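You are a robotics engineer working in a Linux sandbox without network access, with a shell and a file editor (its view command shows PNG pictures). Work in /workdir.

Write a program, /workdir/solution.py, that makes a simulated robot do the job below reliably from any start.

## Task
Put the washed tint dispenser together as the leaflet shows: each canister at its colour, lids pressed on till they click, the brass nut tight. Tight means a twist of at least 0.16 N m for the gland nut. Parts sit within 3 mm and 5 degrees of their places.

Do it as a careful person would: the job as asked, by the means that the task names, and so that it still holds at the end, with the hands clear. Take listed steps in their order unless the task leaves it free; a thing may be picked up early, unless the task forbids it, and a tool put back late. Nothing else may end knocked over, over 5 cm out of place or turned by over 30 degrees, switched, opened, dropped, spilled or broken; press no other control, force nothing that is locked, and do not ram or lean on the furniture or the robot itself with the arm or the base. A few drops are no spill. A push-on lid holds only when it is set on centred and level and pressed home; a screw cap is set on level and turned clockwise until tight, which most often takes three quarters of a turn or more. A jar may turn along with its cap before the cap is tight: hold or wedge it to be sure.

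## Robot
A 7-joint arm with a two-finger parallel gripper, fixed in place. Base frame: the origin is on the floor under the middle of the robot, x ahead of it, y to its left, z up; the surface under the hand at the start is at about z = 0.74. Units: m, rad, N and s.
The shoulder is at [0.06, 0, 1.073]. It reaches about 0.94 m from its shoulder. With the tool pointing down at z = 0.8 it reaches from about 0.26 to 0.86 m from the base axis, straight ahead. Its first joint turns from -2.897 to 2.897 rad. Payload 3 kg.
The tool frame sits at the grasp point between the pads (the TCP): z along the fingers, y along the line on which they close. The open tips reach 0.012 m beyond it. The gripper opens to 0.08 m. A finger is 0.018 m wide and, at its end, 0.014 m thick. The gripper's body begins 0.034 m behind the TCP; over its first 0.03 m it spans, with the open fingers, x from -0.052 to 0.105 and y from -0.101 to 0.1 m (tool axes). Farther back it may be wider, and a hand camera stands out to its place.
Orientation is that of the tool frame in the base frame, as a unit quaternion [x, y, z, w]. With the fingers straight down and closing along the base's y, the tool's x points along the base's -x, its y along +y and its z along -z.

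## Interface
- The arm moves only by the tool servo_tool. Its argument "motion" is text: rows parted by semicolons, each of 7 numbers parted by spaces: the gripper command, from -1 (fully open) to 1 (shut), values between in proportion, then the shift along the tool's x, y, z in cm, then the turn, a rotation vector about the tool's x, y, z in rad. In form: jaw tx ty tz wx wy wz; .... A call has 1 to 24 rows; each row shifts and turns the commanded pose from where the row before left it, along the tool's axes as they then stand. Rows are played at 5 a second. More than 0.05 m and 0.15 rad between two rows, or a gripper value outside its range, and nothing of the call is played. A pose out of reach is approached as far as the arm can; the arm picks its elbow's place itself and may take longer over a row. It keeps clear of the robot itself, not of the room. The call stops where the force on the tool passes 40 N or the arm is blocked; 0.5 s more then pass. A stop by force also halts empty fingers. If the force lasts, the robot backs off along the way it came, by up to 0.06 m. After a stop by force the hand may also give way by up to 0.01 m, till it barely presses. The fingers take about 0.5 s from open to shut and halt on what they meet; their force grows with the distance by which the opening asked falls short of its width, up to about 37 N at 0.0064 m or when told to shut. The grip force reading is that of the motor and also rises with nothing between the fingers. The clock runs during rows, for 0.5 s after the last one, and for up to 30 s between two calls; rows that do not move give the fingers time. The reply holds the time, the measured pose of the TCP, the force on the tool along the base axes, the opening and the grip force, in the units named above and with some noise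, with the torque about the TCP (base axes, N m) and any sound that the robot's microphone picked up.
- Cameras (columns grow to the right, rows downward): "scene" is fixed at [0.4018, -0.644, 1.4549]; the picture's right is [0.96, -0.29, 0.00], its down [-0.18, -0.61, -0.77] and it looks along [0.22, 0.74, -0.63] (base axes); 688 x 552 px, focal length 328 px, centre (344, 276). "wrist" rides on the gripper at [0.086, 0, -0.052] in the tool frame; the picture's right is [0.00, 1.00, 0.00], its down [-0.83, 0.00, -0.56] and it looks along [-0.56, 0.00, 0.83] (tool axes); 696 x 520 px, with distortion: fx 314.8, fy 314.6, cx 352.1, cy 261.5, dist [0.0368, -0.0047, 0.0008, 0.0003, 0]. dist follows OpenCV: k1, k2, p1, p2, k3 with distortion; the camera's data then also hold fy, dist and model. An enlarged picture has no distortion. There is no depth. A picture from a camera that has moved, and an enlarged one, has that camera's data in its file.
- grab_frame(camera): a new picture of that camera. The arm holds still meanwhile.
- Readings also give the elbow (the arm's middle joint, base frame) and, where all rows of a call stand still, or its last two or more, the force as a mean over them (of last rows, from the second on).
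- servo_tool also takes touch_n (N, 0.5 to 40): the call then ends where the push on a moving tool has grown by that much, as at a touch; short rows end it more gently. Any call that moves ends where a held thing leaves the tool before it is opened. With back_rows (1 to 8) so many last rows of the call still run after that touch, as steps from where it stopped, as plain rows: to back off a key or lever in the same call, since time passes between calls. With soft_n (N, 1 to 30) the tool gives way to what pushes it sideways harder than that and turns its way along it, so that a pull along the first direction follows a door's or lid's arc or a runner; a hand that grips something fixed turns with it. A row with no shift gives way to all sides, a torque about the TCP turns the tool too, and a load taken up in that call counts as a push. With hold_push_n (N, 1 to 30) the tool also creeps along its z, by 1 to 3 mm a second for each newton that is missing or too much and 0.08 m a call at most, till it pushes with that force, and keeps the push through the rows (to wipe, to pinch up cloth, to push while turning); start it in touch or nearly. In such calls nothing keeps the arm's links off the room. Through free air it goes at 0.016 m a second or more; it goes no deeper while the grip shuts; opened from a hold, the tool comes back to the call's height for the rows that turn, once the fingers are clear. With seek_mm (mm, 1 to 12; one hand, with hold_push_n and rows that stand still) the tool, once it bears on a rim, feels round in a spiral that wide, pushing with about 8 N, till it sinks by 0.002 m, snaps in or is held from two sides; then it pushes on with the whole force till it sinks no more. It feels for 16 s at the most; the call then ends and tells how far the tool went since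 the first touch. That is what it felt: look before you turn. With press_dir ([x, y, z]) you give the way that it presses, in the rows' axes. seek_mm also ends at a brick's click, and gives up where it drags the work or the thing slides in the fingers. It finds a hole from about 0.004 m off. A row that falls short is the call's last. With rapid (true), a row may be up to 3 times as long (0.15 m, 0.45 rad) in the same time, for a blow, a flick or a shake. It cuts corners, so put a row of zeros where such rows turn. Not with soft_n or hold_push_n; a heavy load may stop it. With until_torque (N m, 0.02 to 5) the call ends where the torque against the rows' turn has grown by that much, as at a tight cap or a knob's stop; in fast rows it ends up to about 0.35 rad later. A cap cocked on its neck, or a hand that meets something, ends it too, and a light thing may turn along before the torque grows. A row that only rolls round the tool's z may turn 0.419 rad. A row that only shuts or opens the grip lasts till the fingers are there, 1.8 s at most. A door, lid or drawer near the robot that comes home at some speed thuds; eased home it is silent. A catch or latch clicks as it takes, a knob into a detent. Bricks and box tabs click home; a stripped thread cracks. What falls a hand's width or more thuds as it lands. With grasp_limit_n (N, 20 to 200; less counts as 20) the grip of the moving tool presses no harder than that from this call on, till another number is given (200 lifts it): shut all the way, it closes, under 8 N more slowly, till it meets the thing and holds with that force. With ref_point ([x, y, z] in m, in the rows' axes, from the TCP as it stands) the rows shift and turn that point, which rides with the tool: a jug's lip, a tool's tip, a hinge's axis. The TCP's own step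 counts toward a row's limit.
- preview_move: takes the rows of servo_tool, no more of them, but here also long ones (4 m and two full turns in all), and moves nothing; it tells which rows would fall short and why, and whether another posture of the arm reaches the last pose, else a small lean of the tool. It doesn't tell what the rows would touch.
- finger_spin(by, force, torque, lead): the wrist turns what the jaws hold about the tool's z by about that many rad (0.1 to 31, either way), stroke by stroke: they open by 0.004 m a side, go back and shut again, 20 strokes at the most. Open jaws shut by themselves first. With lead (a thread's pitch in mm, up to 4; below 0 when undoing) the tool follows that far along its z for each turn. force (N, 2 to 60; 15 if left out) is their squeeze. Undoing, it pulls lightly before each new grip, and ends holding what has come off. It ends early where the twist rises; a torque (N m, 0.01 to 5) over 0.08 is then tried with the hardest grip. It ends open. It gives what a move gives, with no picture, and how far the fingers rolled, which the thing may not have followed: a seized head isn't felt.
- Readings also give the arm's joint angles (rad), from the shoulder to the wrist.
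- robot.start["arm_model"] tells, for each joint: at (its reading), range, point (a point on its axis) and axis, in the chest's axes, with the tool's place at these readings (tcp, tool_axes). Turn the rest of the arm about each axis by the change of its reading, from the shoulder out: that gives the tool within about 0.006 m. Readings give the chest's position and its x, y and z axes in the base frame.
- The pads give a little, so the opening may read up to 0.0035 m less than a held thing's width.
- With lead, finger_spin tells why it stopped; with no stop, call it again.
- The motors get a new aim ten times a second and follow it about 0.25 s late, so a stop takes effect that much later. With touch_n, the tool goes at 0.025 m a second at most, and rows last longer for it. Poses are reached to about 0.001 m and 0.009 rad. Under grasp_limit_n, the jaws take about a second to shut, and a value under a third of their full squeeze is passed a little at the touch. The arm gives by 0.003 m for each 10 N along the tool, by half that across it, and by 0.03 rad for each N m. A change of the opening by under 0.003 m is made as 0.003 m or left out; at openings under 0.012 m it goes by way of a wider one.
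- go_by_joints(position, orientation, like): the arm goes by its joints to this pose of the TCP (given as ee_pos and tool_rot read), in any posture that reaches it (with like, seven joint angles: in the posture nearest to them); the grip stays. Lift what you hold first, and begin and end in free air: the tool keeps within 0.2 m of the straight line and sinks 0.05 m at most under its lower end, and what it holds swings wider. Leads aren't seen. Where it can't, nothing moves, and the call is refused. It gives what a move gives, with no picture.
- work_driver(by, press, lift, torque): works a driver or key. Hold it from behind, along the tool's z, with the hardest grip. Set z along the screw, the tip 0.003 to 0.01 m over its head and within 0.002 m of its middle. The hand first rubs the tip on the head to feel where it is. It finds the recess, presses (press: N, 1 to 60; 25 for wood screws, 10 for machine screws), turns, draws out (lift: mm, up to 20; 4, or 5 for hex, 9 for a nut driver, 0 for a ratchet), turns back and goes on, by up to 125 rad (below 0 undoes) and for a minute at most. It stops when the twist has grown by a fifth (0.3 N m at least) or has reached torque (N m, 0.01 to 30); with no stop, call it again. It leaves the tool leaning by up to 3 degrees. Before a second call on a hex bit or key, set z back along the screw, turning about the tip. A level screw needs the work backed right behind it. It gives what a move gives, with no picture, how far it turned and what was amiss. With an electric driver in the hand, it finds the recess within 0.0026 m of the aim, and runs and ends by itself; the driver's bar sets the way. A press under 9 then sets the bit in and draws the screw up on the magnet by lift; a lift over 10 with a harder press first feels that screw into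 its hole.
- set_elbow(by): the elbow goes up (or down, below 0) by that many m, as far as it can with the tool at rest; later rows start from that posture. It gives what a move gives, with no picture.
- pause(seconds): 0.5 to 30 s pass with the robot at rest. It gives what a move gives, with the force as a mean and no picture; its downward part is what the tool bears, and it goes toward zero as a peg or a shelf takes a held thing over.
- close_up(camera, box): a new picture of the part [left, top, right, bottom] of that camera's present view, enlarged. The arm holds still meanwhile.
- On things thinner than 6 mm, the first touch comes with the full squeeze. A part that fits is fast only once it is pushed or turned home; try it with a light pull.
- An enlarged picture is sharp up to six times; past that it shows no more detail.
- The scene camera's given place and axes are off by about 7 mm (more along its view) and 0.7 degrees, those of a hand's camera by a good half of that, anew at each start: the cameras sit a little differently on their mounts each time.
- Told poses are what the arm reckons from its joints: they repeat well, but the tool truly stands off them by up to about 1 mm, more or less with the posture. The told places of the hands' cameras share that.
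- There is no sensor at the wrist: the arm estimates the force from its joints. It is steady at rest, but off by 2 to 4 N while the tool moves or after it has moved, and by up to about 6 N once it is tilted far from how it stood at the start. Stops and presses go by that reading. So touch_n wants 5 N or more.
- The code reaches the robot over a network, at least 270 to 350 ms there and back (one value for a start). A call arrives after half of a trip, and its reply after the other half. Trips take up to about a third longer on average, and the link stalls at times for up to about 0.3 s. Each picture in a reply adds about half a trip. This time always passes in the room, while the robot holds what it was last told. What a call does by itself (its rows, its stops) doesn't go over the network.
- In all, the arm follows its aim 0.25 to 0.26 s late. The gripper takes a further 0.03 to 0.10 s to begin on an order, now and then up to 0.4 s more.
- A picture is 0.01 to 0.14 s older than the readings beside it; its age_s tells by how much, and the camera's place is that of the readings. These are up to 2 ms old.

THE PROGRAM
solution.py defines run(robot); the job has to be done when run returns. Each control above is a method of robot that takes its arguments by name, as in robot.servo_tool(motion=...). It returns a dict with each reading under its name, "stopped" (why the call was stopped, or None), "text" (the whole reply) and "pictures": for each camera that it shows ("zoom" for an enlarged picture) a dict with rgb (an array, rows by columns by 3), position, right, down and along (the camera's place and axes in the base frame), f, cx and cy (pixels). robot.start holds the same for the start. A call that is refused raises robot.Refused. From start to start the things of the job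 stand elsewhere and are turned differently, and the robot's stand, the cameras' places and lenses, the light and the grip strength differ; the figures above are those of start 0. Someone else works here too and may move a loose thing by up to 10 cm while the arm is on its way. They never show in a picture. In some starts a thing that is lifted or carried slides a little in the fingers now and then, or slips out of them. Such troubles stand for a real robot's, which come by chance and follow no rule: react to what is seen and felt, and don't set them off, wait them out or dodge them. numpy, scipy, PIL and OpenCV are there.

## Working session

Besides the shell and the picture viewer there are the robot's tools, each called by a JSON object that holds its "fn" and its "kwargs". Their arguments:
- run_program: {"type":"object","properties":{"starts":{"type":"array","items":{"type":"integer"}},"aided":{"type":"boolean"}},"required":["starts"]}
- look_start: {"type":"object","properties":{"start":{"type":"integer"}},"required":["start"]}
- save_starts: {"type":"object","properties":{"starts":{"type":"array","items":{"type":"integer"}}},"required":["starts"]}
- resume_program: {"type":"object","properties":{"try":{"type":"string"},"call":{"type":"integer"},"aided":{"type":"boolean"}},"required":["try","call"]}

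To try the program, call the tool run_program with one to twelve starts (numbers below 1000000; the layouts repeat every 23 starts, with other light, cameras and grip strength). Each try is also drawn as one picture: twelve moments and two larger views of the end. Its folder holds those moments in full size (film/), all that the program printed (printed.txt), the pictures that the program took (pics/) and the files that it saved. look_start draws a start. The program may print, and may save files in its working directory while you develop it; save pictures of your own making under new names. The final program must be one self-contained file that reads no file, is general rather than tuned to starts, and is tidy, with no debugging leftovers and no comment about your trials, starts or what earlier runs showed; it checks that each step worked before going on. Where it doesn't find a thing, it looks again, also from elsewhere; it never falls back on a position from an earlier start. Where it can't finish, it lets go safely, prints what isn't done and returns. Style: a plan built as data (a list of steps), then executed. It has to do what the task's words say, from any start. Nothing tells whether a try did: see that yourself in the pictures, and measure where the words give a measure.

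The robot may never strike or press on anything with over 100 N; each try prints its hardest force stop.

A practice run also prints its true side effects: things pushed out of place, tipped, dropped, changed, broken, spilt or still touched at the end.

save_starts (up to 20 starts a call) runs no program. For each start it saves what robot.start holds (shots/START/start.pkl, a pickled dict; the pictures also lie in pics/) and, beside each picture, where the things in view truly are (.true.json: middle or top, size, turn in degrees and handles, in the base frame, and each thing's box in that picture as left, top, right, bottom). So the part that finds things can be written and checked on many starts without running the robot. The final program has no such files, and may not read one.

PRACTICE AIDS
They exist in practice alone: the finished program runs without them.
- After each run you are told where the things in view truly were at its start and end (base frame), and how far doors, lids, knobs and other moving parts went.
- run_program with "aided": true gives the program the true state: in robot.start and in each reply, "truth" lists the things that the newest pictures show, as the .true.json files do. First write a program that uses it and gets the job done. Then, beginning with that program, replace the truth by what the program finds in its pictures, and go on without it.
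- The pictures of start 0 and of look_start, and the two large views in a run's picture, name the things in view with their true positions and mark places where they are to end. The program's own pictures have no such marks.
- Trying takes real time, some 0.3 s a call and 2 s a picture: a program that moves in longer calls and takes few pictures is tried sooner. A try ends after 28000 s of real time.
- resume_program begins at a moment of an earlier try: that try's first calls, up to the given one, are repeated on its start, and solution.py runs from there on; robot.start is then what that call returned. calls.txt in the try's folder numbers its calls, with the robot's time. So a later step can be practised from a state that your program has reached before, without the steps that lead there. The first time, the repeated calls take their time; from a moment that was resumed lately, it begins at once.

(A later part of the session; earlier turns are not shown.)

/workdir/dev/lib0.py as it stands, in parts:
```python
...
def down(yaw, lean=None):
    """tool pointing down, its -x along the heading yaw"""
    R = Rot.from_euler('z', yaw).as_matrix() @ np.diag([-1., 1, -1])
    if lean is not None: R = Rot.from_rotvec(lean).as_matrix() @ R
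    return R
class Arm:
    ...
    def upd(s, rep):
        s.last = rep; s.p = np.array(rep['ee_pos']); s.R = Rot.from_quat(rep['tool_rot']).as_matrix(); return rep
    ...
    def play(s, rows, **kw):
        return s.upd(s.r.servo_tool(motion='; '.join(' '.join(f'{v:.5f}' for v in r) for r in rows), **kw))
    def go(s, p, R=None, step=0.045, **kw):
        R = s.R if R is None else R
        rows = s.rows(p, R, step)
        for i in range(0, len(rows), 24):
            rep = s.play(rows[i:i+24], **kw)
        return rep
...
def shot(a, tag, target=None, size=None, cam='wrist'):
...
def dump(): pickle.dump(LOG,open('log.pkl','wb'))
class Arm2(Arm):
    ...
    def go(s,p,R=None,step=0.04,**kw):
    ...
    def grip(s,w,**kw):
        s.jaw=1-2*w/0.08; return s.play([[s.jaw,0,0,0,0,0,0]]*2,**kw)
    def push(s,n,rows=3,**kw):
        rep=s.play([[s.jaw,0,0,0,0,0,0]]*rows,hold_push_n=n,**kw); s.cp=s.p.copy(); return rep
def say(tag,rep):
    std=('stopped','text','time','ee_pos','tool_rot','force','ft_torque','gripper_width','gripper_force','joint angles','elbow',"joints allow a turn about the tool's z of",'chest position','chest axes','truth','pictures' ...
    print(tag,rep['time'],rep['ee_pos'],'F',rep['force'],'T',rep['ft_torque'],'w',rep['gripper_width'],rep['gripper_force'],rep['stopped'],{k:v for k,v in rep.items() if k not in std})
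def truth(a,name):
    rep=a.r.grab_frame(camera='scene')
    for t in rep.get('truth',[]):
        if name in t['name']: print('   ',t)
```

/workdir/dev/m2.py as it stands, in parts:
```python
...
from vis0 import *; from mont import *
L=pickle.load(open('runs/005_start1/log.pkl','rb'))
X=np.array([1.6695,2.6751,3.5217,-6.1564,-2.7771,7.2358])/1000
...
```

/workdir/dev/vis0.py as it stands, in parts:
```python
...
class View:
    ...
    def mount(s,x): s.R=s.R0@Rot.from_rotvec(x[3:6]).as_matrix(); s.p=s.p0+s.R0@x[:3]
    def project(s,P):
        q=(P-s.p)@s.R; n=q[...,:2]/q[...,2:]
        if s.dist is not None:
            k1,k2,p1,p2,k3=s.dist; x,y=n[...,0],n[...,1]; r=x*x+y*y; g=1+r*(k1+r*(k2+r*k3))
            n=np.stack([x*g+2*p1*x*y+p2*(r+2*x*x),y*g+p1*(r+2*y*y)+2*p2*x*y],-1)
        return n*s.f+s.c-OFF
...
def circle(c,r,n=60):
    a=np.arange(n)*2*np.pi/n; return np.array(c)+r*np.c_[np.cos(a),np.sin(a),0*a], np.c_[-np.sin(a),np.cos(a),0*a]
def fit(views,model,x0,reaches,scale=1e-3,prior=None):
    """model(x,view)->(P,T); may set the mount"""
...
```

View /workdir/pics/a.png

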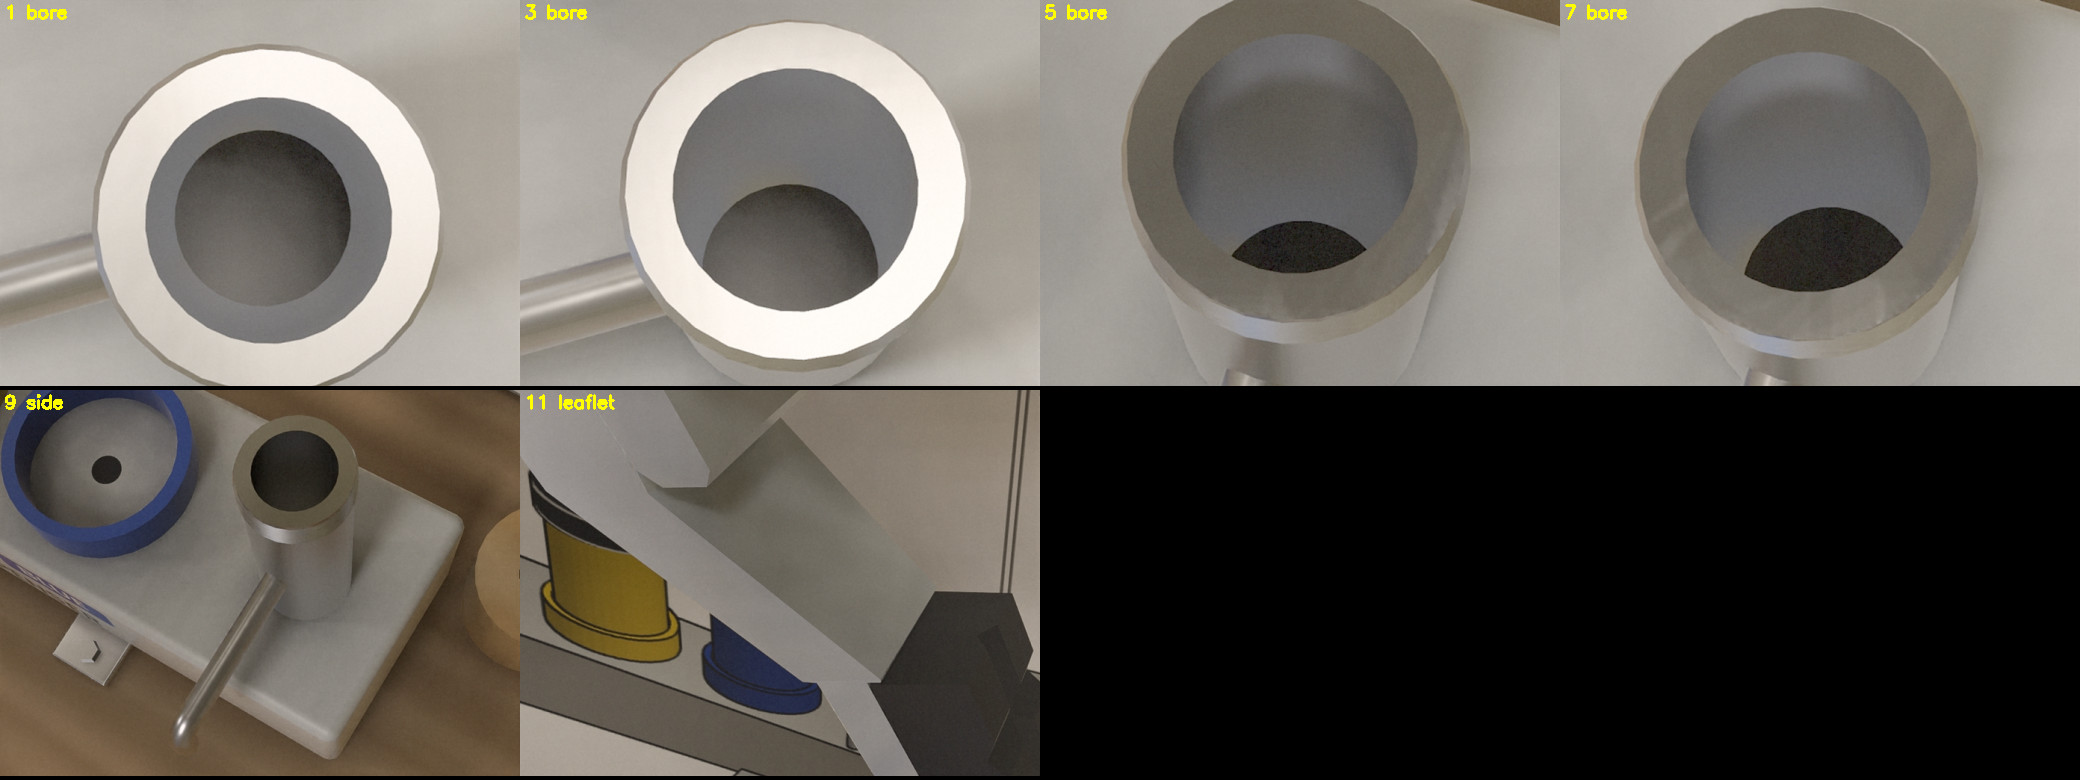

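```bash
cd /workdir; cat > dev/e6.py <<'EOF'
def run(robot):
    a = Arm2(robot); a.jaw=1
    barrel=np.array([0.7144,-0.2634])
    a.go([*barrel,0.953],down(0)); a.go([*barrel,0.953],down(0))
    say('in',a.go([*barrel,0.908],step=0.004,touch_n=6))
    for n in (8,12,16,20,25):
        for s in (1,-1):
            rep=a.play([[1,0,0,0,0,0,0.06*s]]*8,hold_push_n=n); say(f'twist {n}',rep)
        if a.p[2]<0.885: break
    truth(a,'plunger')
    shot(a,'in',a.p-[0,0,0.02],0.08)
    dump()
EOF
cat dev/lib0.py dev/e6.py > solution.py
```

```text
(no output)
```

{"fn": "resume_program", "kwargs": {"try": "007_start1", "call": 92, "aided": true}}

```text
start 1: the program ran to its end; ended at 161 s after 10 calls; force stops 0; side effects: tint plunger is still touched; picture: runs/011_start1/film.png
truly, at the start (base frame, m): red tint canister middle [0.551, 0.039, 0.777], turned -52.0 degrees; stirring paddle middle [0.588, -0.335, 0.794], turned -113.0 degrees; yellow tint canister middle [0.728, 0.082, 0.777], turned -104.0 degrees; stirring paddle middle [0.527, -0.257, 0.794], turned 62.0 degrees; blue tint canister middle [0.555, -0.062, 0.777], turned 73.0 degrees; stirring paddle middle [0.67, -0.43, 0.794], turned -175.0 degrees; pump plunger middle [0.757, -0.325, 0.801], turned -68.0 degrees; canister lid middle [0.48, 0.145, 0.746], turned -160.0 degrees; canister lid middle [0.45, -0.027, 0.746], turned 160.0 degrees; canister lid middle [0.442, -0.195, 0.746], turned -152.0 degrees; gland nut middle [0.601, -0.149, 0.747], turned 105.0 degrees
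truly, at the end (base frame, m): red tint canister middle [0.551, 0.039, 0.777], turned -52.0 degrees; stirring paddle middle [0.588, -0.335, 0.794], turned -113.0 degrees; yellow tint canister middle [0.728, 0.082, 0.777], turned -104.0 degrees; stirring paddle middle [0.715, -0.188, 0.844], turned 57.0 degrees; blue tint canister middle [0.714, -0.188, 0.822], turned 69.0 degrees; stirring paddle middle [0.67, -0.43, 0.794], turned -175.0 degrees; pump plunger middle [0.715, -0.263, 0.841], turned -61.0 degrees; canister lid middle [0.48, 0.145, 0.746], turned -160.0 degrees; canister lid middle [0.45, -0.027, 0.746], turned 160.0 degrees; canister lid middle [0.715, -0.188, 0.859], turned -109.0 degrees; gland nut middle [0.601, -0.149, 0.747], turned 105.0 degrees; plunger holder middle [0.757, -0.324, 0.755], turned -67.0 degrees; leaflet middle [0.925, -0.112, 0.873], turned -92.0 degrees
in 149.5 [0.7153, -0.2634, 0.9086] F [1.0, 1.4, -0.7] T [-0.24, 0.02, 0.12] w 0.0119 36.1 None {}
twist 8 151.9 [0.7157, -0.264, 0.8991] F [2.1, 2.4, 8.7] T [-0.18, 0.23, 0.01] w 0.0119 36.0 None {}
twist 8 154.3 [0.7145, -0.2631, 0.8883] F [0.6, 2.2, -2.6] T [-0.08, -0.04, 0.07] w 0.0119 35.7 None {}
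twist 12 156.8 [0.7158, -0.2625, 0.8785] F [0.8, 2.5, 11.4] T [-0.17, 0.31, 0.01] w 0.0119 35.7 None {}
twist 12 159.3 [0.7157, -0.2629, 0.8785] F [-2.4, 1.4, 11.3] T [-0.14, 0.14, -0.14] w 0.0119 35.8 None {}
    {'name': 'pump plunger', 'centre': [0.715, -0.263, 0.841], 'size': [0.018, 0.018, 0.112], 'yaw': -61.0, 'tilt': 0, 'foot_top_z': [0.785, 0.897]}
    {'name': 'plunger holder', 'centre': [0.757, -0.324, 0.755], 'size': [0.048, 0.048, 0.03], 'yaw': -67.0, 'tilt': 0, 'foot_top_z': [0.74, 0.77]}
```

```bash
cd /workdir; tail -5 runs/011_start1/calls.txt; cat > dev/e8.py <<'EOF'
def run(robot):
    a = Arm2(robot); a.jaw=1
    barrel=np.array([0.7144,-0.2634])
    a.grip(0.04); a.go([*barrel,1.0],down(0)); a.go([*barrel,1.0])
    xy=[0.6014,-0.1492]
    a.go([*xy,1.0]); a.grip(0.06); a.go([*xy,0.77],step=0.03); a.go([*xy,0.77]); a.go([*xy,0.7605]); say('grip',a.grip(0)); shot(a,'nut')
    a.go([*xy,1.0]); a.go([*barrel,1.0],down(1.3)); a.go([*barrel,0.925]); a.go([*barrel,0.925]); shot(a,'nut_hover',[*barrel,0.905],0.06)
    a.go([*barrel,0.880],step=0.005,touch_n=6); say('low',a.go([*barrel,0.880]))
    say('seek',a.push(8,seek_mm=2)); shot(a,'nut_low',[*barrel,0.865],0.07); truth(a,'nut')
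    for i in range(7):
        rep=a.play([[1,0,0,0,0,0,0.1]]*4,hold_push_n=5,until_torque=0.3); say('turn',rep); truth(a,'nut')
        if rep['stopped']: break
    shot(a,'nut_low',[*barrel,0.865],0.07)
    dump()
EOF
cat dev/lib0.py dev/e8.py > solution.py
```

```text
98 156.8 s servo_tool
99 159.3 s servo_tool
100 159.7 s grab_frame
101 160.2 s grab_frame
102 160.7 s close_up
```

{"fn": "resume_program", "kwargs": {"try": "011_start1", "call": 98, "aided": true}}

```text
start 1: the program ran to its end; ended at 209 s after 38 calls; force stops 0; side effects: tint gland is still touched; picture: runs/012_start1/film.png
truly, at the start (base frame, m): red tint canister middle [0.551, 0.039, 0.777], turned -52.0 degrees; stirring paddle middle [0.588, -0.335, 0.794], turned -113.0 degrees; yellow tint canister middle [0.728, 0.082, 0.777], turned -104.0 degrees; stirring paddle middle [0.527, -0.257, 0.794], turned 62.0 degrees; blue tint canister middle [0.555, -0.062, 0.777], turned 73.0 degrees; stirring paddle middle [0.67, -0.43, 0.794], turned -175.0 degrees; pump plunger middle [0.757, -0.325, 0.801], turned -68.0 degrees; canister lid middle [0.48, 0.145, 0.746], turned -160.0 degrees; canister lid middle [0.45, -0.027, 0.746], turned 160.0 degrees; canister lid middle [0.442, -0.195, 0.746], turned -152.0 degrees; gland nut middle [0.601, -0.149, 0.747], turned 105.0 degrees
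truly, at the end (base frame, m): red tint canister middle [0.551, 0.039, 0.777], turned -52.0 degrees; stirring paddle middle [0.588, -0.335, 0.794], turned -113.0 degrees; yellow tint canister middle [0.728, 0.082, 0.777], turned -104.0 degrees; stirring paddle middle [0.715, -0.188, 0.844], turned 57.0 degrees; stirring paddle middle [0.67, -0.43, 0.794], turned -175.0 degrees; pump plunger middle [0.715, -0.262, 0.841], turned -88.0 degrees; canister lid middle [0.48, 0.145, 0.746], turned -160.0 degrees; canister lid middle [0.45, -0.027, 0.746], turned 160.0 degrees; canister lid middle [0.715, -0.188, 0.859], turned -109.0 degrees; gland nut middle [0.715, -0.262, 0.857], turned 19.0 degrees; plunger holder middle [0.757, -0.324, 0.755], turned -67.0 degrees; leaflet middle [0.925, -0.112, 0.873], turned -92.0 degrees
.0, 1.8, -1.7] T [-0.16, 0.06, -0.05] w 0.0343 35.2 None {'mean force': [0.86, 1.71, -2.0]}
low 183.8 [0.714, -0.2623, 0.8797] F [-0.6, 1.0, -0.6] T [-0.16, -0.07, -0.03] w 0.0343 36.1 None {'mean force': [-0.57, 1.06, -0.58]}
seek 190.4 [0.7151, -0.263, 0.8744] F [0.5, -0.1, -1.2] T [-0.09, 0.15, 0.02] w 0.034 36.5 stopped in row 3: it sank and bears again, or is held from two sides; the commanded pose is now the measured one {'mean force': [1.44, -0.14, 5.82], 'the tool went since the first touch': [-0.0001, 0.0, 0.0001], 'stopped in row 3': 'it sank and bears again, or is held from two sides; the commanded pose is now the measured one'}
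    {'name': 'gland nut', 'centre': [0.715, -0.262, 0.858], 'size': [0.036, 0.036, 0.014], 'yaw': 179.0, 'tilt': 0, 'foot_top_z': [0.851, 0.865]}
turn 193.6 [0.715, -0.2629, 0.8743] F [-2.1, 2.0, 4.0] T [-0.09, 0.16, 0.12] w 0.034 35.9 None {}
    {'name': 'gland nut', 'centre': [0.715, -0.262, 0.858], 'size': [0.036, 0.036, 0.014], 'yaw': 156.0, 'tilt': 0, 'foot_top_z': [0.851, 0.865]}
turn 195.8 [0.7149, -0.2627, 0.8742] F [-1.2, 1.5, 3.9] T [-0.23, 0.19, -0.05] w 0.034 35.6 None {}
    {'name': 'gland nut', 'centre': [0.715, -0.262, 0.858], 'size': [0.036, 0.036, 0.014], 'yaw': 134.0, 'tilt': 0, 'foot_top_z': [0.851, 0.865]}
turn 198.1 [0.7148, -0.2625, 0.8741] F [-0.9, 1.9, 4.6] T [-0.2, 0.25, -0.04] w 0.034 36.1 None {}
    {'name': 'gland nut', 'centre': [0.715, -0.262, 0.858], 'size': [0.036, 0.036, 0.014], 'yaw': 111.0, 'tilt': 0, 'foot_top_z': [0.851, 0.865]}
turn 200.6 [0.715, -0.2622, 0.8742] F [-0.2, 3.8, 3.0] T [-0.3, 0.28, 0.04] w 0.034 35.3 None {}
    {'name': 'gland nut', 'centre': [0.715, -0.262, 0.858], 'size': [0.036, 0.036, 0.014], 'yaw': 88.0, 'tilt': 0, 'foot_top_z': [0.851, 0.865]}
turn 202.8 [0.7151, -0.262, 0.8741] F [-1.5, 3.7, 4.5] T [-0.24, 0.13, 0.0] w 0.034 36.3 None {}
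    {'name': 'gland nut', 'centre': [0.715, -0.262, 0.858], 'size': [0.036, 0.036, 0.014], 'yaw': 65.0, 'tilt': 0, 'foot_top_z': [0.851, 0.865]}
turn 205.5 [0.7153, -0.2618, 0.8739] F [-2.5, 5.6, 7.1] T [-0.06, 0.18, 0.13] w 0.034 35.7 None {}
    {'name': 'gland nut', 'centre': [0.715, -0.262, 0.858], 'size': [0.036, 0.036, 0.014], 'yaw': 42.0, 'tilt': 0, 'foot_top_z': [0.851, 0.865]}
turn 207.6 [0.7154, -0.2618, 0.8738] F [-2.7, 3.9, 3.7] T [-0.15, 0.05, 0.04] w 0.034 35.9 None {}
    {'name': 'gland nut', 'centre': [0.715, -0.262, 0.857], 'size': [0.036, 0.036, 0.014], 'yaw': 19.0, 'tilt': 0, 'foot_top_z': [0.85, 0.864]}
```

```bash
cd /workdir; cat $(ls -d runs/* | tail -1)/printed.txt | cut -c1-320 | grep -v holder
```

```text
grip 170.8 [0.601, -0.1487, 0.7606] F [1.0, 1.8, -1.7] T [-0.16, 0.06, -0.05] w 0.0343 35.2 None {'mean force': [0.86, 1.71, -2.0]}
low 183.8 [0.714, -0.2623, 0.8797] F [-0.6, 1.0, -0.6] T [-0.16, -0.07, -0.03] w 0.0343 36.1 None {'mean force': [-0.57, 1.06, -0.58]}
seek 190.4 [0.7151, -0.263, 0.8744] F [0.5, -0.1, -1.2] T [-0.09, 0.15, 0.02] w 0.034 36.5 stopped in row 3: it sank and bears again, or is held from two sides; the commanded pose is now the measured one {'mean force': [1.44, -0.14, 5.82], 'the tool went since the first touch': [-0.0001, 0.0, 0.0001], 'stopped in row 3
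    {'name': 'gland nut', 'centre': [0.715, -0.262, 0.858], 'size': [0.036, 0.036, 0.014], 'yaw': 179.0, 'tilt': 0, 'foot_top_z': [0.851, 0.865]}
turn 193.6 [0.715, -0.2629, 0.8743] F [-2.1, 2.0, 4.0] T [-0.09, 0.16, 0.12] w 0.034 35.9 None {}
    {'name': 'gland nut', 'centre': [0.715, -0.262, 0.858], 'size': [0.036, 0.036, 0.014], 'yaw': 156.0, 'tilt': 0, 'foot_top_z': [0.851, 0.865]}
turn 195.8 [0.7149, -0.2627, 0.8742] F [-1.2, 1.5, 3.9] T [-0.23, 0.19, -0.05] w 0.034 35.6 None {}
    {'name': 'gland nut', 'centre': [0.715, -0.262, 0.858], 'size': [0.036, 0.036, 0.014], 'yaw': 134.0, 'tilt': 0, 'foot_top_z': [0.851, 0.865]}
turn 198.1 [0.7148, -0.2625, 0.8741] F [-0.9, 1.9, 4.6] T [-0.2, 0.25, -0.04] w 0.034 36.1 None {}
    {'name': 'gland nut', 'centre': [0.715, -0.262, 0.858], 'size': [0.036, 0.036, 0.014], 'yaw': 111.0, 'tilt': 0, 'foot_top_z': [0.851, 0.865]}
turn 200.6 [0.715, -0.2622, 0.8742] F [-0.2, 3.8, 3.0] T [-0.3, 0.28, 0.04] w 0.034 35.3 None {}
    {'name': 'gland nut', 'centre': [0.715, -0.262, 0.858], 'size': [0.036, 0.036, 0.014], 'yaw': 88.0, 'tilt': 0, 'foot_top_z': [0.851, 0.865]}
turn 202.8 [0.7151, -0.262, 0.8741] F [-1.5, 3.7, 4.5] T [-0.24, 0.13, 0.0] w 0.034 36.3 None {}
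    {'name': 'gland nut', 'centre': [0.715, -0.262, 0.858], 'size': [0.036, 0.036, 0.014], 'yaw': 65.0, 'tilt': 0, 'foot_top_z': [0.851, 0.865]}
turn 205.5 [0.7153, -0.2618, 0.8739] F [-2.5, 5.6, 7.1] T [-0.06, 0.18, 0.13] w 0.034 35.7 None {}
    {'name': 'gland nut', 'centre': [0.715, -0.262, 0.858], 'size': [0.036, 0.036, 0.014], 'yaw': 42.0, 'tilt': 0, 'foot_top_z': [0.851, 0.865]}
turn 207.6 [0.7154, -0.2618, 0.8738] F [-2.7, 3.9, 3.7] T [-0.15, 0.05, 0.04] w 0.034 35.9 None {}
    {'name': 'gland nut', 'centre': [0.715, -0.262, 0.857], 'size': [0.036, 0.036, 0.014], 'yaw': 19.0, 'tilt': 0, 'foot_top_z': [0.85, 0.864]}
```

```bash
cd /workdir; tail -3 runs/012_start1/calls.txt; cat > dev/e8.py <<'EOF'
def run(robot):
    a = Arm2(robot); a.jaw=1
    barrel=np.array([0.7148,-0.2626])
    for k in range(2):
        a.grip(0.046); a.go([*barrel,0.874],down(1.3),step=0.01); a.go([*barrel,0.870]); say('grip',a.grip(0))
        for i in range(12):
            rep=a.play([[1,0,0,0,0,0,0.1]]*2,until_torque=0.4); say('turn',rep); truth(a,'nut')
            if rep['stopped']: break
        a.cR=a.R.copy()
        if rep['stopped']: break
    say('pause',a.upd(robot.pause(seconds=1)))
    say('open',a.grip(0.046)); truth(a,'nut')
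    say('spin',a.upd(robot.finger_spin(by=3,torque=0.3,lead=1.5)));print(a.last['text']); truth(a,'nut')
    a.cp=a.p.copy(); a.cR=a.R.copy(); a.go(a.cp+[0,0,0.1])
    shot(a,'nut_low',[*barrel,0.865],0.07)
    dump()
EOF
cat dev/lib0.py dev/e8.py > solution.py
```

```text
134 207.9 s grab_frame
135 208.4 s grab_frame
136 208.9 s close_up
```

{"fn": "resume_program", "kwargs": {"try": "012_start1", "call": 134, "aided": true}}

```text
start 1: the program ran to its end; ended at 293 s after 64 calls; force stops 0; side effects: none; picture: runs/013_start1/film.png
truly, at the start (base frame, m): red tint canister middle [0.551, 0.039, 0.777], turned -52.0 degrees; stirring paddle middle [0.588, -0.335, 0.794], turned -113.0 degrees; yellow tint canister middle [0.728, 0.082, 0.777], turned -104.0 degrees; stirring paddle middle [0.527, -0.257, 0.794], turned 62.0 degrees; blue tint canister middle [0.555, -0.062, 0.777], turned 73.0 degrees; stirring paddle middle [0.67, -0.43, 0.794], turned -175.0 degrees; pump plunger middle [0.757, -0.325, 0.801], turned -68.0 degrees; canister lid middle [0.48, 0.145, 0.746], turned -160.0 degrees; canister lid middle [0.45, -0.027, 0.746], turned 160.0 degrees; canister lid middle [0.442, -0.195, 0.746], turned -152.0 degrees; gland nut middle [0.601, -0.149, 0.747], turned 105.0 degrees
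truly, at the end (base frame, m): red tint canister middle [0.551, 0.039, 0.777], turned -52.0 degrees; stirring paddle middle [0.588, -0.335, 0.794], turned -113.0 degrees; yellow tint canister middle [0.728, 0.082, 0.777], turned -104.0 degrees; stirring paddle middle [0.715, -0.188, 0.844], turned 57.0 degrees; blue tint canister middle [0.714, -0.188, 0.822], turned 69.0 degrees; stirring paddle middle [0.67, -0.43, 0.794], turned -175.0 degrees; pump plunger middle [0.715, -0.262, 0.841], turned -88.0 degrees; canister lid middle [0.48, 0.145, 0.746], turned -160.0 degrees; canister lid middle [0.45, -0.027, 0.746], turned 160.0 degrees; canister lid middle [0.715, -0.188, 0.859], turned -109.0 degrees; gland nut middle [0.715, -0.262, 0.855], turned -70.0 degrees; plunger holder middle [0.757, -0.324, 0.755], turned -67.0 degrees; leaflet middle [0.925, -0.112, 0.873], turned -92.0 degrees
'size': [0.036, 0.036, 0.014], 'yaw': 161.0, 'tilt': 0, 'foot_top_z': [0.849, 0.863]}
turn 261.5 [0.7149, -0.2621, 0.8695] F [-0.2, 4.3, -1.5] T [-0.13, -0.07, 0.15] w 0.0343 35.9 None {}
    {'name': 'gland nut', 'centre': [0.715, -0.262, 0.856], 'size': [0.036, 0.036, 0.014], 'yaw': 149.0, 'tilt': 0, 'foot_top_z': [0.849, 0.863]}
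turn 263.3 [0.7149, -0.262, 0.8694] F [0.4, 3.5, -1.5] T [-0.12, -0.04, 0.11] w 0.0343 36.1 None {}
    {'name': 'gland nut', 'centre': [0.715, -0.262, 0.856], 'size': [0.036, 0.036, 0.014], 'yaw': 137.0, 'tilt': 0, 'foot_top_z': [0.849, 0.863]}
turn 265.1 [0.715, -0.2619, 0.8694] F [-0.2, 3.7, -1.3] T [-0.03, -0.13, -0.11] w 0.0343 36.0 None {}
    {'name': 'gland nut', 'centre': [0.715, -0.262, 0.856], 'size': [0.036, 0.036, 0.014], 'yaw': 126.0, 'tilt': 0, 'foot_top_z': [0.849, 0.863]}
turn 266.9 [0.715, -0.2619, 0.8693] F [1.9, 4.4, -1.1] T [-0.16, 0.09, -0.02] w 0.0343 35.4 None {}
    {'name': 'gland nut', 'centre': [0.715, -0.262, 0.856], 'size': [0.036, 0.036, 0.014], 'yaw': 115.0, 'tilt': 0, 'foot_top_z': [0.849, 0.863]}
turn 268.6 [0.7151, -0.2618, 0.8693] F [2.5, 5.1, -1.4] T [0.02, 0.14, 0.03] w 0.0343 35.1 None {}
    {'name': 'gland nut', 'centre': [0.715, -0.262, 0.856], 'size': [0.036, 0.036, 0.014], 'yaw': 103.0, 'tilt': 0, 'foot_top_z': [0.849, 0.863]}
pause 270.9 [0.7151, -0.2618, 0.8693] F [2.5, 4.9, -1.5] T [0.03, 0.12, 0.03] w 0.0343 35.5 None {'mean force': [2.48, 4.89, -1.46]}
open 272.3 [0.7148, -0.2627, 0.8703] F [0.0, 1.6, -0.4] T [-0.14, 0.16, -0.1] w 0.0465 0.1 None {'mean force': [0.69, 2.11, -1.17]}
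    {'name': 'gland nut', 'centre': [0.715, -0.262, 0.856], 'size': [0.036, 0.036, 0.014], 'yaw': 103.0, 'tilt': 0, 'foot_top_z': [0.849, 0.863]}
spin 289.5 [0.7155, -0.2619, 0.8697] F [-0.2, 0.8, -1.4] T [-0.13, -0.07, -0.01] w 0.0535 0.1 None {'mean force': [-0.23, 0.76, -1.39], 'fingers rolled': 3.002, 'strokes': 2}
time: 289.5
ee_pos: [0.7155, -0.2619, 0.8697]
tool_rot: [0.845, 0.535, 0.003, 0.002]
force: [-0.2, 0.8, -1.4]
mean force: [-0.23, 0.76, -1.39]
ft_torque: [-0.13, -0.07, -0.01]
gripper_width: 0.0535
gripper_force: 0.1
joint angles: [-0.113, 0.742, -0.328, 1.55, 0.284, 0.89, 1.473]
elbow: [0.3261, -0.0568, 1.2529]
chest position: [0.0, -0.0002, 1.073]
chest axes: [[1.0, 0.0, 0.0], [0.0, 1.0, 0.0], [0.0, 0.0, 1.0]]
fingers rolled: 3.002
strokes: 2
    {'name': 'gland nut', 'centre': [0.715, -0.262, 0.855], 'size': [0.036, 0.036, 0.014], 'yaw': -70.0, 'tilt': 0, 'foot_top_z': [0.848, 0.862]}
```

```bash
cd /workdir; cat $(ls -d runs/* | tail -1)/printed.txt | cut -c1-320 | grep -v holder | sed "s/'size.*'yaw'/yaw/"
```

```text
grip 218.1 [0.7152, -0.2632, 0.869] F [0.4, 1.9, 1.7] T [-0.22, 0.15, -0.02] w 0.0353 35.9 None {'mean force': [0.53, 1.84, 0.86]}
turn 219.3 [0.715, -0.2632, 0.869] F [1.5, 0.9, -1.0] T [-0.15, 0.12, -0.13] w 0.0353 35.6 None {}
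    {'name': 'gland nut', 'centre': [0.715, -0.262, 0.857], yaw: 8.0, 'tilt': 0, 'foot_top_z': [0.85, 0.864]}
turn 221.2 [0.7149, -0.2631, 0.8689] F [-0.1, 0.4, 0.2] T [-0.07, 0.12, 0.0] w 0.0353 36.0 None {}
    {'name': 'gland nut', 'centre': [0.715, -0.262, 0.857], yaw: -4.0, 'tilt': 0, 'foot_top_z': [0.85, 0.864]}
turn 223.0 [0.7148, -0.2629, 0.8688] F [-1.3, 1.8, -1.3] T [-0.11, -0.11, -0.02] w 0.0353 35.9 None {}
    {'name': 'gland nut', 'centre': [0.715, -0.262, 0.857], yaw: -15.0, 'tilt': 0, 'foot_top_z': [0.85, 0.864]}
turn 224.7 [0.7148, -0.2626, 0.8687] F [-0.8, 1.6, -1.8] T [-0.22, -0.06, 0.07] w 0.0353 36.0 None {}
    {'name': 'gland nut', 'centre': [0.715, -0.262, 0.857], yaw: -26.0, 'tilt': 0, 'foot_top_z': [0.85, 0.864]}
turn 226.5 [0.7148, -0.2624, 0.8686] F [0.5, 0.4, -0.6] T [0.08, 0.05, 0.05] w 0.0353 35.2 None {}
    {'name': 'gland nut', 'centre': [0.715, -0.262, 0.857], yaw: -38.0, 'tilt': 0, 'foot_top_z': [0.85, 0.864]}
turn 228.2 [0.7148, -0.2622, 0.8686] F [0.6, 3.9, -1.0] T [-0.14, 0.17, -0.08] w 0.0353 35.9 None {}
    {'name': 'gland nut', 'centre': [0.715, -0.262, 0.857], yaw: -50.0, 'tilt': 0, 'foot_top_z': [0.85, 0.864]}
turn 230.0 [0.7148, -0.2621, 0.8685] F [0.2, 2.9, 0.3] T [-0.1, 0.08, -0.06] w 0.0353 36.0 None {}
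    {'name': 'gland nut', 'centre': [0.715, -0.262, 0.857], yaw: -61.0, 'tilt': 0, 'foot_top_z': [0.85, 0.864]}
turn 231.7 [0.7144, -0.262, 0.8685] F [0.7, 3.8, -0.4] T [-0.06, 0.15, 0.04] w 0.0353 36.2 None {}
    {'name': 'gland nut', 'centre': [0.715, -0.262, 0.857], yaw: -72.0, 'tilt': 0, 'foot_top_z': [0.85, 0.864]}
turn 233.5 [0.7145, -0.2619, 0.8685] F [-0.7, 3.5, -2.6] T [-0.19, 0.1, -0.05] w 0.0353 36.0 None {}
    {'name': 'gland nut', 'centre': [0.715, -0.262, 0.857], yaw: -84.0, 'tilt': 0, 'foot_top_z': [0.85, 0.864]}
turn 235.3 [0.7146, -0.2617, 0.8684] F [1.3, 4.9, -0.7] T [-0.22, 0.1, 0.04] w 0.0353 36.0 None {}
    {'name': 'gland nut', 'centre': [0.715, -0.262, 0.857], yaw: -95.0, 'tilt': 0, 'foot_top_z': [0.85, 0.864]}
turn 237.1 [0.7147, -0.2616, 0.8684] F [-1.4, 4.1, -1.9] T [-0.11, -0.18, 0.03] w 0.0353 36.0 None {}
    {'name': 'gland nut', 'centre': [0.715, -0.262, 0.857], yaw: -107.0, 'tilt': 0, 'foot_top_z': [0.85, 0.864]}
turn 238.8 [0.7148, -0.2615, 0.8683] F [0.1, 3.5, -0.9] T [-0.07, 0.04, 0.11] w 0.0353 36.0 None {}
    {'name': 'gland nut', 'centre': [0.715, -0.262, 0.857], yaw: -118.0, 'tilt': 0, 'foot_top_z': [0.85, 0.864]}
grip 247.7 [0.7153, -0.2627, 0.87] F [2.5, 0.3, 1.0] T [-0.2, -0.09, 0.15] w 0.0347 35.7 None {'mean force': [0.92, 0.89, 0.99]}
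turn 249.0 [0.7153, -0.2627, 0.8699] F [0.1, 1.4, -0.3] T [-0.22, -0.1, 0.0] w 0.0343 35.9 None {}
    {'name': 'gland nut', 'centre': [0.715, -0.262, 0.857], yaw: -130.0, 'tilt': 0, 'foot_top_z': [0.85, 0.864]}
turn 250.7 [0.7152, -0.2626, 0.8699] F [0.1, 0.5, -0.4] T [-0.09, 0.0, 0.16] w 0.0343 36.1 None {}
    {'name': 'gland nut', 'centre': [0.715, -0.262, 0.857], yaw: -141.0, 'tilt': 0, 'foot_top_z': [0.85, 0.864]}
turn 252.5 [0.7151, -0.2626, 0.8698] F [-1.5, 0.5, -0.6] T [-0.05, -0.07, 0.08] w 0.0343 36.0 None {}
    {'name': 'gland nut', 'centre': [0.715, -0.262, 0.856], yaw: -153.0, 'tilt': 0, 'foot_top_z': [0.849, 0.863]}
turn 254.3 [0.715, -0.2625, 0.8698] F [0.1, 2.0, -2.2] T [-0.06, 0.06, 0.06] w 0.0343 36.0 None {}
    {'name': 'gland nut', 'centre': [0.715, -0.262, 0.856], yaw: -165.0, 'tilt': 0, 'foot_top_z': [0.849, 0.863]}
turn 256.2 [0.715, -0.2624, 0.8697] F [0.1, 3.2, -1.1] T [0.17, 0.09, 0.16] w 0.0343 35.3 None {}
    {'name': 'gland nut', 'centre': [0.715, -0.262, 0.856], yaw: -176.0, 'tilt': 0, 'foot_top_z': [0.849, 0.863]}
turn 258.1 [0.715, -0.2622, 0.8696] F [0.2, 3.9, -1.5] T [-0.13, 0.01, -0.06] w 0.0343 35.4 None {}
    {'name': 'gland nut', 'centre': [0.715, -0.262, 0.856], yaw: 172.0, 'tilt': 0, 'foot_top_z': [0.849, 0.863]}
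turn 259.8 [0.715, -0.2621, 0.8695] F [-0.6, 5.4, -0.9] T [-0.17, -0.01, 0.0] w 0.0343 36.0 None {}
    {'name': 'gland nut', 'centre': [0.715, -0.262, 0.856], yaw: 161.0, 'tilt': 0, 'foot_top_z': [0.849, 0.863]}
turn 261.5 [0.7149, -0.2621, 0.8695] F [-0.2, 4.3, -1.5] T [-0.13, -0.07, 0.15] w 0.0343 35.9 None {}
    {'name': 'gland nut', 'centre': [0.715, -0.262, 0.856], yaw: 149.0, 'tilt': 0, 'foot_top_z': [0.849, 0.863]}
turn 263.3 [0.7149, -0.262, 0.8694] F [0.4, 3.5, -1.5] T [-0.12, -0.04, 0.11] w 0.0343 36.1 None {}
    {'name': 'gland nut', 'centre': [0.715, -0.262, 0.856], yaw: 137.0, 'tilt': 0, 'foot_top_z': [0.849, 0.863]}
turn 265.1 [0.715, -0.2619, 0.8694] F [-0.2, 3.7, -1.3] T [-0.03, -0.13, -0.11] w 0.0343 36.0 None {}
    {'name': 'gland nut', 'centre': [0.715, -0.262, 0.856], yaw: 126.0, 'tilt': 0, 'foot_top_z': [0.849, 0.863]}
turn 266.9 [0.715, -0.2619, 0.8693] F [1.9, 4.4, -1.1] T [-0.16, 0.09, -0.02] w 0.0343 35.4 None {}
    {'name': 'gland nut', 'centre': [0.715, -0.262, 0.856], yaw: 115.0, 'tilt': 0, 'foot_top_z': [0.849, 0.863]}
turn 268.6 [0.7151, -0.2618, 0.8693] F [2.5, 5.1, -1.4] T [0.02, 0.14, 0.03] w 0.0343 35.1 None {}
    {'name': 'gland nut', 'centre': [0.715, -0.262, 0.856], yaw: 103.0, 'tilt': 0, 'foot_top_z': [0.849, 0.863]}
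pause 270.9 [0.7151, -0.2618, 0.8693] F [2.5, 4.9, -1.5] T [0.03, 0.12, 0.03] w 0.0343 35.5 None {'mean force': [2.48, 4.89, -1.46]}
open 272.3 [0.7148, -0.2627, 0.8703] F [0.0, 1.6, -0.4] T [-0.14, 0.16, -0.1] w 0.0465 0.1 None {'mean force': [0.69, 2.11, -1.17]}
    {'name': 'gland nut', 'centre': [0.715, -0.262, 0.856], yaw: 103.0, 'tilt': 0, 'foot_top_z': [0.849, 0.863]}
spin 289.5 [0.7155, -0.2619, 0.8697] F [-0.2, 0.8, -1.4] T [-0.13, -0.07, -0.01] w 0.0535 0.1 None {'mean force': [-0.23, 0.76, -1.39], 'fingers rolled': 3.002, 'strokes': 2}
time: 289.5
ee_pos: [0.7155, -0.2619, 0.8697]
tool_rot: [0.845, 0.535, 0.003, 0.002]
force: [-0.2, 0.8, -1.4]
mean force: [-0.23, 0.76, -1.39]
ft_torque: [-0.13, -0.07, -0.01]
gripper_width: 0.0535
gripper_force: 0.1
joint angles: [-0.113, 0.742, -0.328, 1.55, 0.284, 0.89, 1.473]
elbow: [0.3261, -0.0568, 1.2529]
chest position: [0.0, -0.0002, 1.073]
chest axes: [[1.0, 0.0, 0.0], [0.0, 1.0, 0.0], [0.0, 0.0, 1.0]]
fingers rolled: 3.002
strokes: 2
    {'name': 'gland nut', 'centre': [0.715, -0.262, 0.855], yaw: -70.0, 'tilt': 0, 'foot_top_z': [0.848, 0.862]}
```

```bash
cd /workdir; tail -6 runs/013_start1/calls.txt; cat > dev/e8.py <<'EOF'
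def run(robot):
    a = Arm2(robot); a.jaw=1
    for k in range(3):
        say('spin',a.upd(robot.finger_spin(by=9,torque=0.25,lead=1.5))); truth(a,'nut')
    a.cp=a.p.copy(); a.cR=a.R.copy(); 
    say('grip',a.grip(0))
    for i in range(6):
        rep=a.play([[1,0,0,0,0,0,0.03]]*2); say('turn',rep); truth(a,'nut')
        if abs(rep['ft_torque'][2])>0.6: break
    say('open',a.grip(0.046)); truth(a,'nut')
    a.cp=a.p.copy(); a.cR=a.R.copy(); a.go(a.cp+[0,0,0.1])
EOF
cat dev/lib0.py dev/e8.py > solution.py
```

```text
193 272.6 s grab_frame
194 289.5 s finger_spin
195 289.9 s grab_frame
196 291.5 s servo_tool
197 291.9 s grab_frame
198 292.4 s close_up
```

{"fn": "resume_program", "kwargs": {"try": "013_start1", "call": 195, "aided": true}}

```text
start 1: the program ran to its end; ended at 380 s after 22 calls; force stops 0; side effects: none; picture: runs/014_start1/film.png
truly, at the start (base frame, m): red tint canister middle [0.551, 0.039, 0.777], turned -52.0 degrees; stirring paddle middle [0.588, -0.335, 0.794], turned -113.0 degrees; yellow tint canister middle [0.728, 0.082, 0.777], turned -104.0 degrees; stirring paddle middle [0.527, -0.257, 0.794], turned 62.0 degrees; blue tint canister middle [0.555, -0.062, 0.777], turned 73.0 degrees; stirring paddle middle [0.67, -0.43, 0.794], turned -175.0 degrees; pump plunger middle [0.757, -0.325, 0.801], turned -68.0 degrees; canister lid middle [0.48, 0.145, 0.746], turned -160.0 degrees; canister lid middle [0.45, -0.027, 0.746], turned 160.0 degrees; canister lid middle [0.442, -0.195, 0.746], turned -152.0 degrees; gland nut middle [0.601, -0.149, 0.747], turned 105.0 degrees
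truly, at the end (base frame, m): red tint canister middle [0.551, 0.039, 0.777], turned -52.0 degrees; stirring paddle middle [0.588, -0.335, 0.794], turned -113.0 degrees; yellow tint canister middle [0.728, 0.082, 0.777], turned -104.0 degrees; stirring paddle middle [0.715, -0.188, 0.844], turned 57.0 degrees; blue tint canister middle [0.714, -0.188, 0.822], turned 69.0 degrees; stirring paddle middle [0.67, -0.43, 0.794], turned -175.0 degrees; pump plunger middle [0.715, -0.262, 0.841], turned -88.0 degrees; canister lid middle [0.48, 0.145, 0.746], turned -160.0 degrees; canister lid middle [0.45, -0.027, 0.746], turned 160.0 degrees; canister lid middle [0.715, -0.188, 0.859], turned -109.0 degrees; gland nut middle [0.715, -0.262, 0.852], turned 179.0 degrees; plunger holder middle [0.757, -0.324, 0.755], turned -67.0 degrees; leaflet middle [0.925, -0.112, 0.873], turned -92.0 degrees
st rose to the torque asked for {'mean force': [0.87, 0.82, -0.87], 'fingers rolled': 0.035, 'strokes': 2}
    {'name': 'gland nut', 'centre': [0.715, -0.262, 0.852], 'size': [0.036, 0.036, 0.014], 'yaw': 179.0, 'tilt': 0, 'foot_top_z': [0.845, 0.859]}
spin 363.2 [0.7155, -0.2624, 0.8673] F [0.6, -0.8, -2.4] T [0.1, 0.2, 0.11] w 0.0528 0.0 the twist at the wrist rose to the torque asked for {'mean force': [0.59, -0.87, -2.35], 'fingers rolled': 0.017, 'strokes': 2}
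    {'name': 'gland nut', 'centre': [0.715, -0.262, 0.852], 'size': [0.036, 0.036, 0.014], 'yaw': 179.0, 'tilt': 0, 'foot_top_z': [0.845, 0.859]}
grip 365.7 [0.7155, -0.2624, 0.8673] F [0.7, -0.8, -2.3] T [0.08, 0.2, 0.11] w 0.0347 36.1 None {'mean force': [0.64, -0.86, -2.31]}
turn 367.0 [0.7156, -0.2624, 0.8673] F [-0.2, 1.2, -1.8] T [-0.16, 0.11, 0.36] w 0.0347 36.5 None {}
    {'name': 'gland nut', 'centre': [0.715, -0.262, 0.852], 'size': [0.036, 0.036, 0.014], 'yaw': 179.0, 'tilt': 0, 'foot_top_z': [0.845, 0.859]}
turn 368.7 [0.7154, -0.2624, 0.8673] F [0.7, 2.0, -0.4] T [-0.14, 0.08, 0.23] w 0.035 35.7 None {}
    {'name': 'gland nut', 'centre': [0.715, -0.262, 0.852], 'size': [0.036, 0.036, 0.014], 'yaw': 179.0, 'tilt': 0, 'foot_top_z': [0.845, 0.859]}
turn 370.5 [0.7155, -0.2624, 0.8673] F [0.7, -0.2, -0.3] T [-0.19, 0.12, 0.31] w 0.035 35.8 None {}
    {'name': 'gland nut', 'centre': [0.715, -0.262, 0.852], 'size': [0.036, 0.036, 0.014], 'yaw': 179.0, 'tilt': 0, 'foot_top_z': [0.845, 0.859]}
turn 372.4 [0.7156, -0.2624, 0.8673] F [0.1, 0.1, -0.8] T [-0.04, 0.0, 0.2] w 0.035 36.2 None {}
    {'name': 'gland nut', 'centre': [0.715, -0.262, 0.852], 'size': [0.036, 0.036, 0.014], 'yaw': 179.0, 'tilt': 0, 'foot_top_z': [0.845, 0.859]}
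turn 374.2 [0.7154, -0.2624, 0.8673] F [0.9, 1.9, -1.1] T [-0.29, 0.13, 0.14] w 0.035 36.2 None {}
    {'name': 'gland nut', 'centre': [0.715, -0.262, 0.852], 'size': [0.036, 0.036, 0.014], 'yaw': 179.0, 'tilt': 0, 'foot_top_z': [0.845, 0.859]}
turn 375.9 [0.7155, -0.2625, 0.8673] F [0.4, -1.0, 0.0] T [0.07, 0.03, -0.01] w 0.0347 35.9 None {}
    {'name': 'gland nut', 'centre': [0.715, -0.262, 0.852], 'size': [0.036, 0.036, 0.014], 'yaw': 179.0, 'tilt': 0, 'foot_top_z': [0.845, 0.859]}
open 377.7 [0.7155, -0.2624, 0.8673] F [0.7, -0.7, -0.3] T [0.07, 0.01, -0.01] w 0.0455 0.1 None {'mean force': [0.77, -0.78, -0.4]}
    {'name': 'gland nut', 'centre': [0.715, -0.262, 0.852], 'size': [0.036, 0.036, 0.014], 'yaw': 179.0, 'tilt': 0, 'foot_top_z': [0.845, 0.859]}
```

```bash
cd /workdir; cat $(ls -d runs/* | tail -1)/printed.txt | cut -c1-420 | grep -v holder | sed "s/'size.*'yaw'/yaw/"
```

```text
spin 337.0 [0.7149, -0.2625, 0.8673] F [-0.8, 1.7, -0.6] T [-0.25, -0.12, 0.13] w 0.0525 0.1 the twist at the wrist rose to the torque asked for {'mean force': [-0.65, 1.83, -0.66], 'fingers rolled': 7.749, 'strokes': 5}
    {'name': 'gland nut', 'centre': [0.715, -0.262, 0.852], yaw: 180.0, 'tilt': 0, 'foot_top_z': [0.845, 0.859]}
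spin 350.1 [0.715, -0.2625, 0.8674] F [0.9, 0.8, -0.9] T [-0.18, 0.11, 0.05] w 0.0525 0.1 the twist at the wrist rose to the torque asked for {'mean force': [0.87, 0.82, -0.87], 'fingers rolled': 0.035, 'strokes': 2}
    {'name': 'gland nut', 'centre': [0.715, -0.262, 0.852], yaw: 179.0, 'tilt': 0, 'foot_top_z': [0.845, 0.859]}
spin 363.2 [0.7155, -0.2624, 0.8673] F [0.6, -0.8, -2.4] T [0.1, 0.2, 0.11] w 0.0528 0.0 the twist at the wrist rose to the torque asked for {'mean force': [0.59, -0.87, -2.35], 'fingers rolled': 0.017, 'strokes': 2}
    {'name': 'gland nut', 'centre': [0.715, -0.262, 0.852], yaw: 179.0, 'tilt': 0, 'foot_top_z': [0.845, 0.859]}
grip 365.7 [0.7155, -0.2624, 0.8673] F [0.7, -0.8, -2.3] T [0.08, 0.2, 0.11] w 0.0347 36.1 None {'mean force': [0.64, -0.86, -2.31]}
turn 367.0 [0.7156, -0.2624, 0.8673] F [-0.2, 1.2, -1.8] T [-0.16, 0.11, 0.36] w 0.0347 36.5 None {}
    {'name': 'gland nut', 'centre': [0.715, -0.262, 0.852], yaw: 179.0, 'tilt': 0, 'foot_top_z': [0.845, 0.859]}
turn 368.7 [0.7154, -0.2624, 0.8673] F [0.7, 2.0, -0.4] T [-0.14, 0.08, 0.23] w 0.035 35.7 None {}
    {'name': 'gland nut', 'centre': [0.715, -0.262, 0.852], yaw: 179.0, 'tilt': 0, 'foot_top_z': [0.845, 0.859]}
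turn 370.5 [0.7155, -0.2624, 0.8673] F [0.7, -0.2, -0.3] T [-0.19, 0.12, 0.31] w 0.035 35.8 None {}
    {'name': 'gland nut', 'centre': [0.715, -0.262, 0.852], yaw: 179.0, 'tilt': 0, 'foot_top_z': [0.845, 0.859]}
turn 372.4 [0.7156, -0.2624, 0.8673] F [0.1, 0.1, -0.8] T [-0.04, 0.0, 0.2] w 0.035 36.2 None {}
    {'name': 'gland nut', 'centre': [0.715, -0.262, 0.852], yaw: 179.0, 'tilt': 0, 'foot_top_z': [0.845, 0.859]}
turn 374.2 [0.7154, -0.2624, 0.8673] F [0.9, 1.9, -1.1] T [-0.29, 0.13, 0.14] w 0.035 36.2 None {}
    {'name': 'gland nut', 'centre': [0.715, -0.262, 0.852], yaw: 179.0, 'tilt': 0, 'foot_top_z': [0.845, 0.859]}
turn 375.9 [0.7155, -0.2625, 0.8673] F [0.4, -1.0, 0.0] T [0.07, 0.03, -0.01] w 0.0347 35.9 None {}
    {'name': 'gland nut', 'centre': [0.715, -0.262, 0.852], yaw: 179.0, 'tilt': 0, 'foot_top_z': [0.845, 0.859]}
open 377.7 [0.7155, -0.2624, 0.8673] F [0.7, -0.7, -0.3] T [0.07, 0.01, -0.01] w 0.0455 0.1 None {'mean force': [0.77, -0.78, -0.4]}
    {'name': 'gland nut', 'centre': [0.715, -0.262, 0.852], yaw: 179.0, 'tilt': 0, 'foot_top_z': [0.845, 0.859]}
```

```bash
cd /workdir; cat > dev/m3.py <<'EOF'
import sys,pickle; sys.path.insert(0,'dev')
import vis0
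from vis0 import *; from mont import *
L=pickle.load(open('runs/005_start1/log.pkl','rb'))
X=np.array([1.1337,2.2856,1.6249,-6.1848,-1.6945,8.3793])/1000
V={i:View(l[2]) for i,l in enumerate(L)}
for v in V.values(): v.mount(X)
cat=lambda *a:(np.vstack([q[0] for q in a]),np.vstack([q[1] for q in a]))
vis0.OFF=0
for i in list(range(0,30,3))+[38,40,42,44]:
    c=[0.7151,-0.11325,0.8003] if i<30 else [0.4425,-0.1948,0.7537]; rr=(0.0258,0.0302) if i<30 else (0.0287,0.0078)
    m=lambda x,v:cat(circle([*x,c[2]],rr[0]),circle([*x,c[2]],rr[1]))
    a,_=fit([V[i]],m,c[:2],[1,0.5]); b,_=fit([V[i+1]],m,c[:2],[1,0.5])
    print(i,V[i].project(np.r_[a,c[2]])-V[i].project(np.r_[b,c[2]]),V[i+1].f[0]/315)
vis0.OFF=0.5
# side elevation of the paddle and the plunger
def elev(v,c,z0,z1,half=0.025,res=0.0002):
    d=v.p[:2]-c; d/=np.linalg.norm(d); t=np.array([-d[1],d[0],0])
    s,z=np.meshgrid(np.arange(-half,half,res),np.arange(z1,z0,-res))
    P=np.r_[c,0]+s[...,None]*t+z[...,None]*[0,0,1]; uv=v.project(P).astype(np.float32)
    im=cv2.remap((255*(v.rgb/255.)**0.6).astype(np.uint8),uv[...,0],uv[...,1],cv2.INTER_CUBIC)
    for k in range(0,int((z1-z0)*1000),5):
        y=int((z1-z0-k/1000)/res); cv2.line(im,(0,y),(20,y),(0,255,0)); cv2.putText(im,str(k-10),(22,y+4),0,0.35,(0,255,0))
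    return im
ims=[elev(V[i],np.array([0.5272,-0.2572]),0.731,0.861) for i in (59,61)]
L2=pickle.load(open('runs/007_start1/log.pkl','rb'))
for i in (40,42):
    v=View(L2[i][2]); v.mount(X); p=L2[i][3]; ims.append(elev(v,p[:2]+[-0.0007,0.0003],p[2]-0.094-0.01,p[2]-0.094+0.12))
ims.append(elev(V[20],np.array([0.7144,-0.2634]),0.776,0.906,0.08))
cv2.imwrite('pics/a.png',np.hstack([i[:649] for i in ims])[:,:,::-1])
def top(v,z):
    x,y=np.meshgrid(np.arange(0.62,0.8,0.0005),np.arange(0.05,-0.35,-0.0005)); uv=v.project(np.dstack([x,y,x*0+z])).astype(np.float32)
    im=cv2.remap(v.rgb,uv[...,0],uv[...,1],cv2.INTER_CUBIC)
    for k in range(0,400,20): cv2.putText(im,f'-{50-k}',(0,k*2+4),0,0.35,(0,255,0))
    for k in range(0,180,20): cv2.line(im,(k*2,0),(k*2,10),(0,255,0)); cv2.putText(im,f'{620+k}',(k*2,20),0,0.35,(0,255,0))
    return im
cv2.imwrite('pics/b.png',np.hstack([top(V[9],0.786),top(V[21],0.786),top(V[9],0.815),top(V[21],0.815)])[:,:,::-1])
EOF
python3 dev/m3.py
```

```text
0 [-0.4045 -0.332 ] 4.928571428571429
3 [-0.3536 -0.21  ] 5.074285714285715
6 [-0.3164 -0.2923] 4.840952380952381
9 [-0.3569 -0.1932] 4.884444444444444
12 [-0.4445 -0.249 ] 4.884444444444444
15 [-0.2417 -0.3046] 4.661269841269841
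18 [-0.2579 -0.3006] 4.243492063492064
21 [-0.1846 -0.2447] 4.791428571428571
24 [-0.2966 -0.2591] 5.748571428571428
27 [-0.2652 -0.4256] 6.086031746031746
38 [-0.4367 -0.101 ] 6.154920634920635
40 [-0.4097 -0.5415] 6.080634920634921
42 [-0.2269 -0.5183] 6.086031746031746
44 [-0.2745 -0.6326] 6.984444444444444
```

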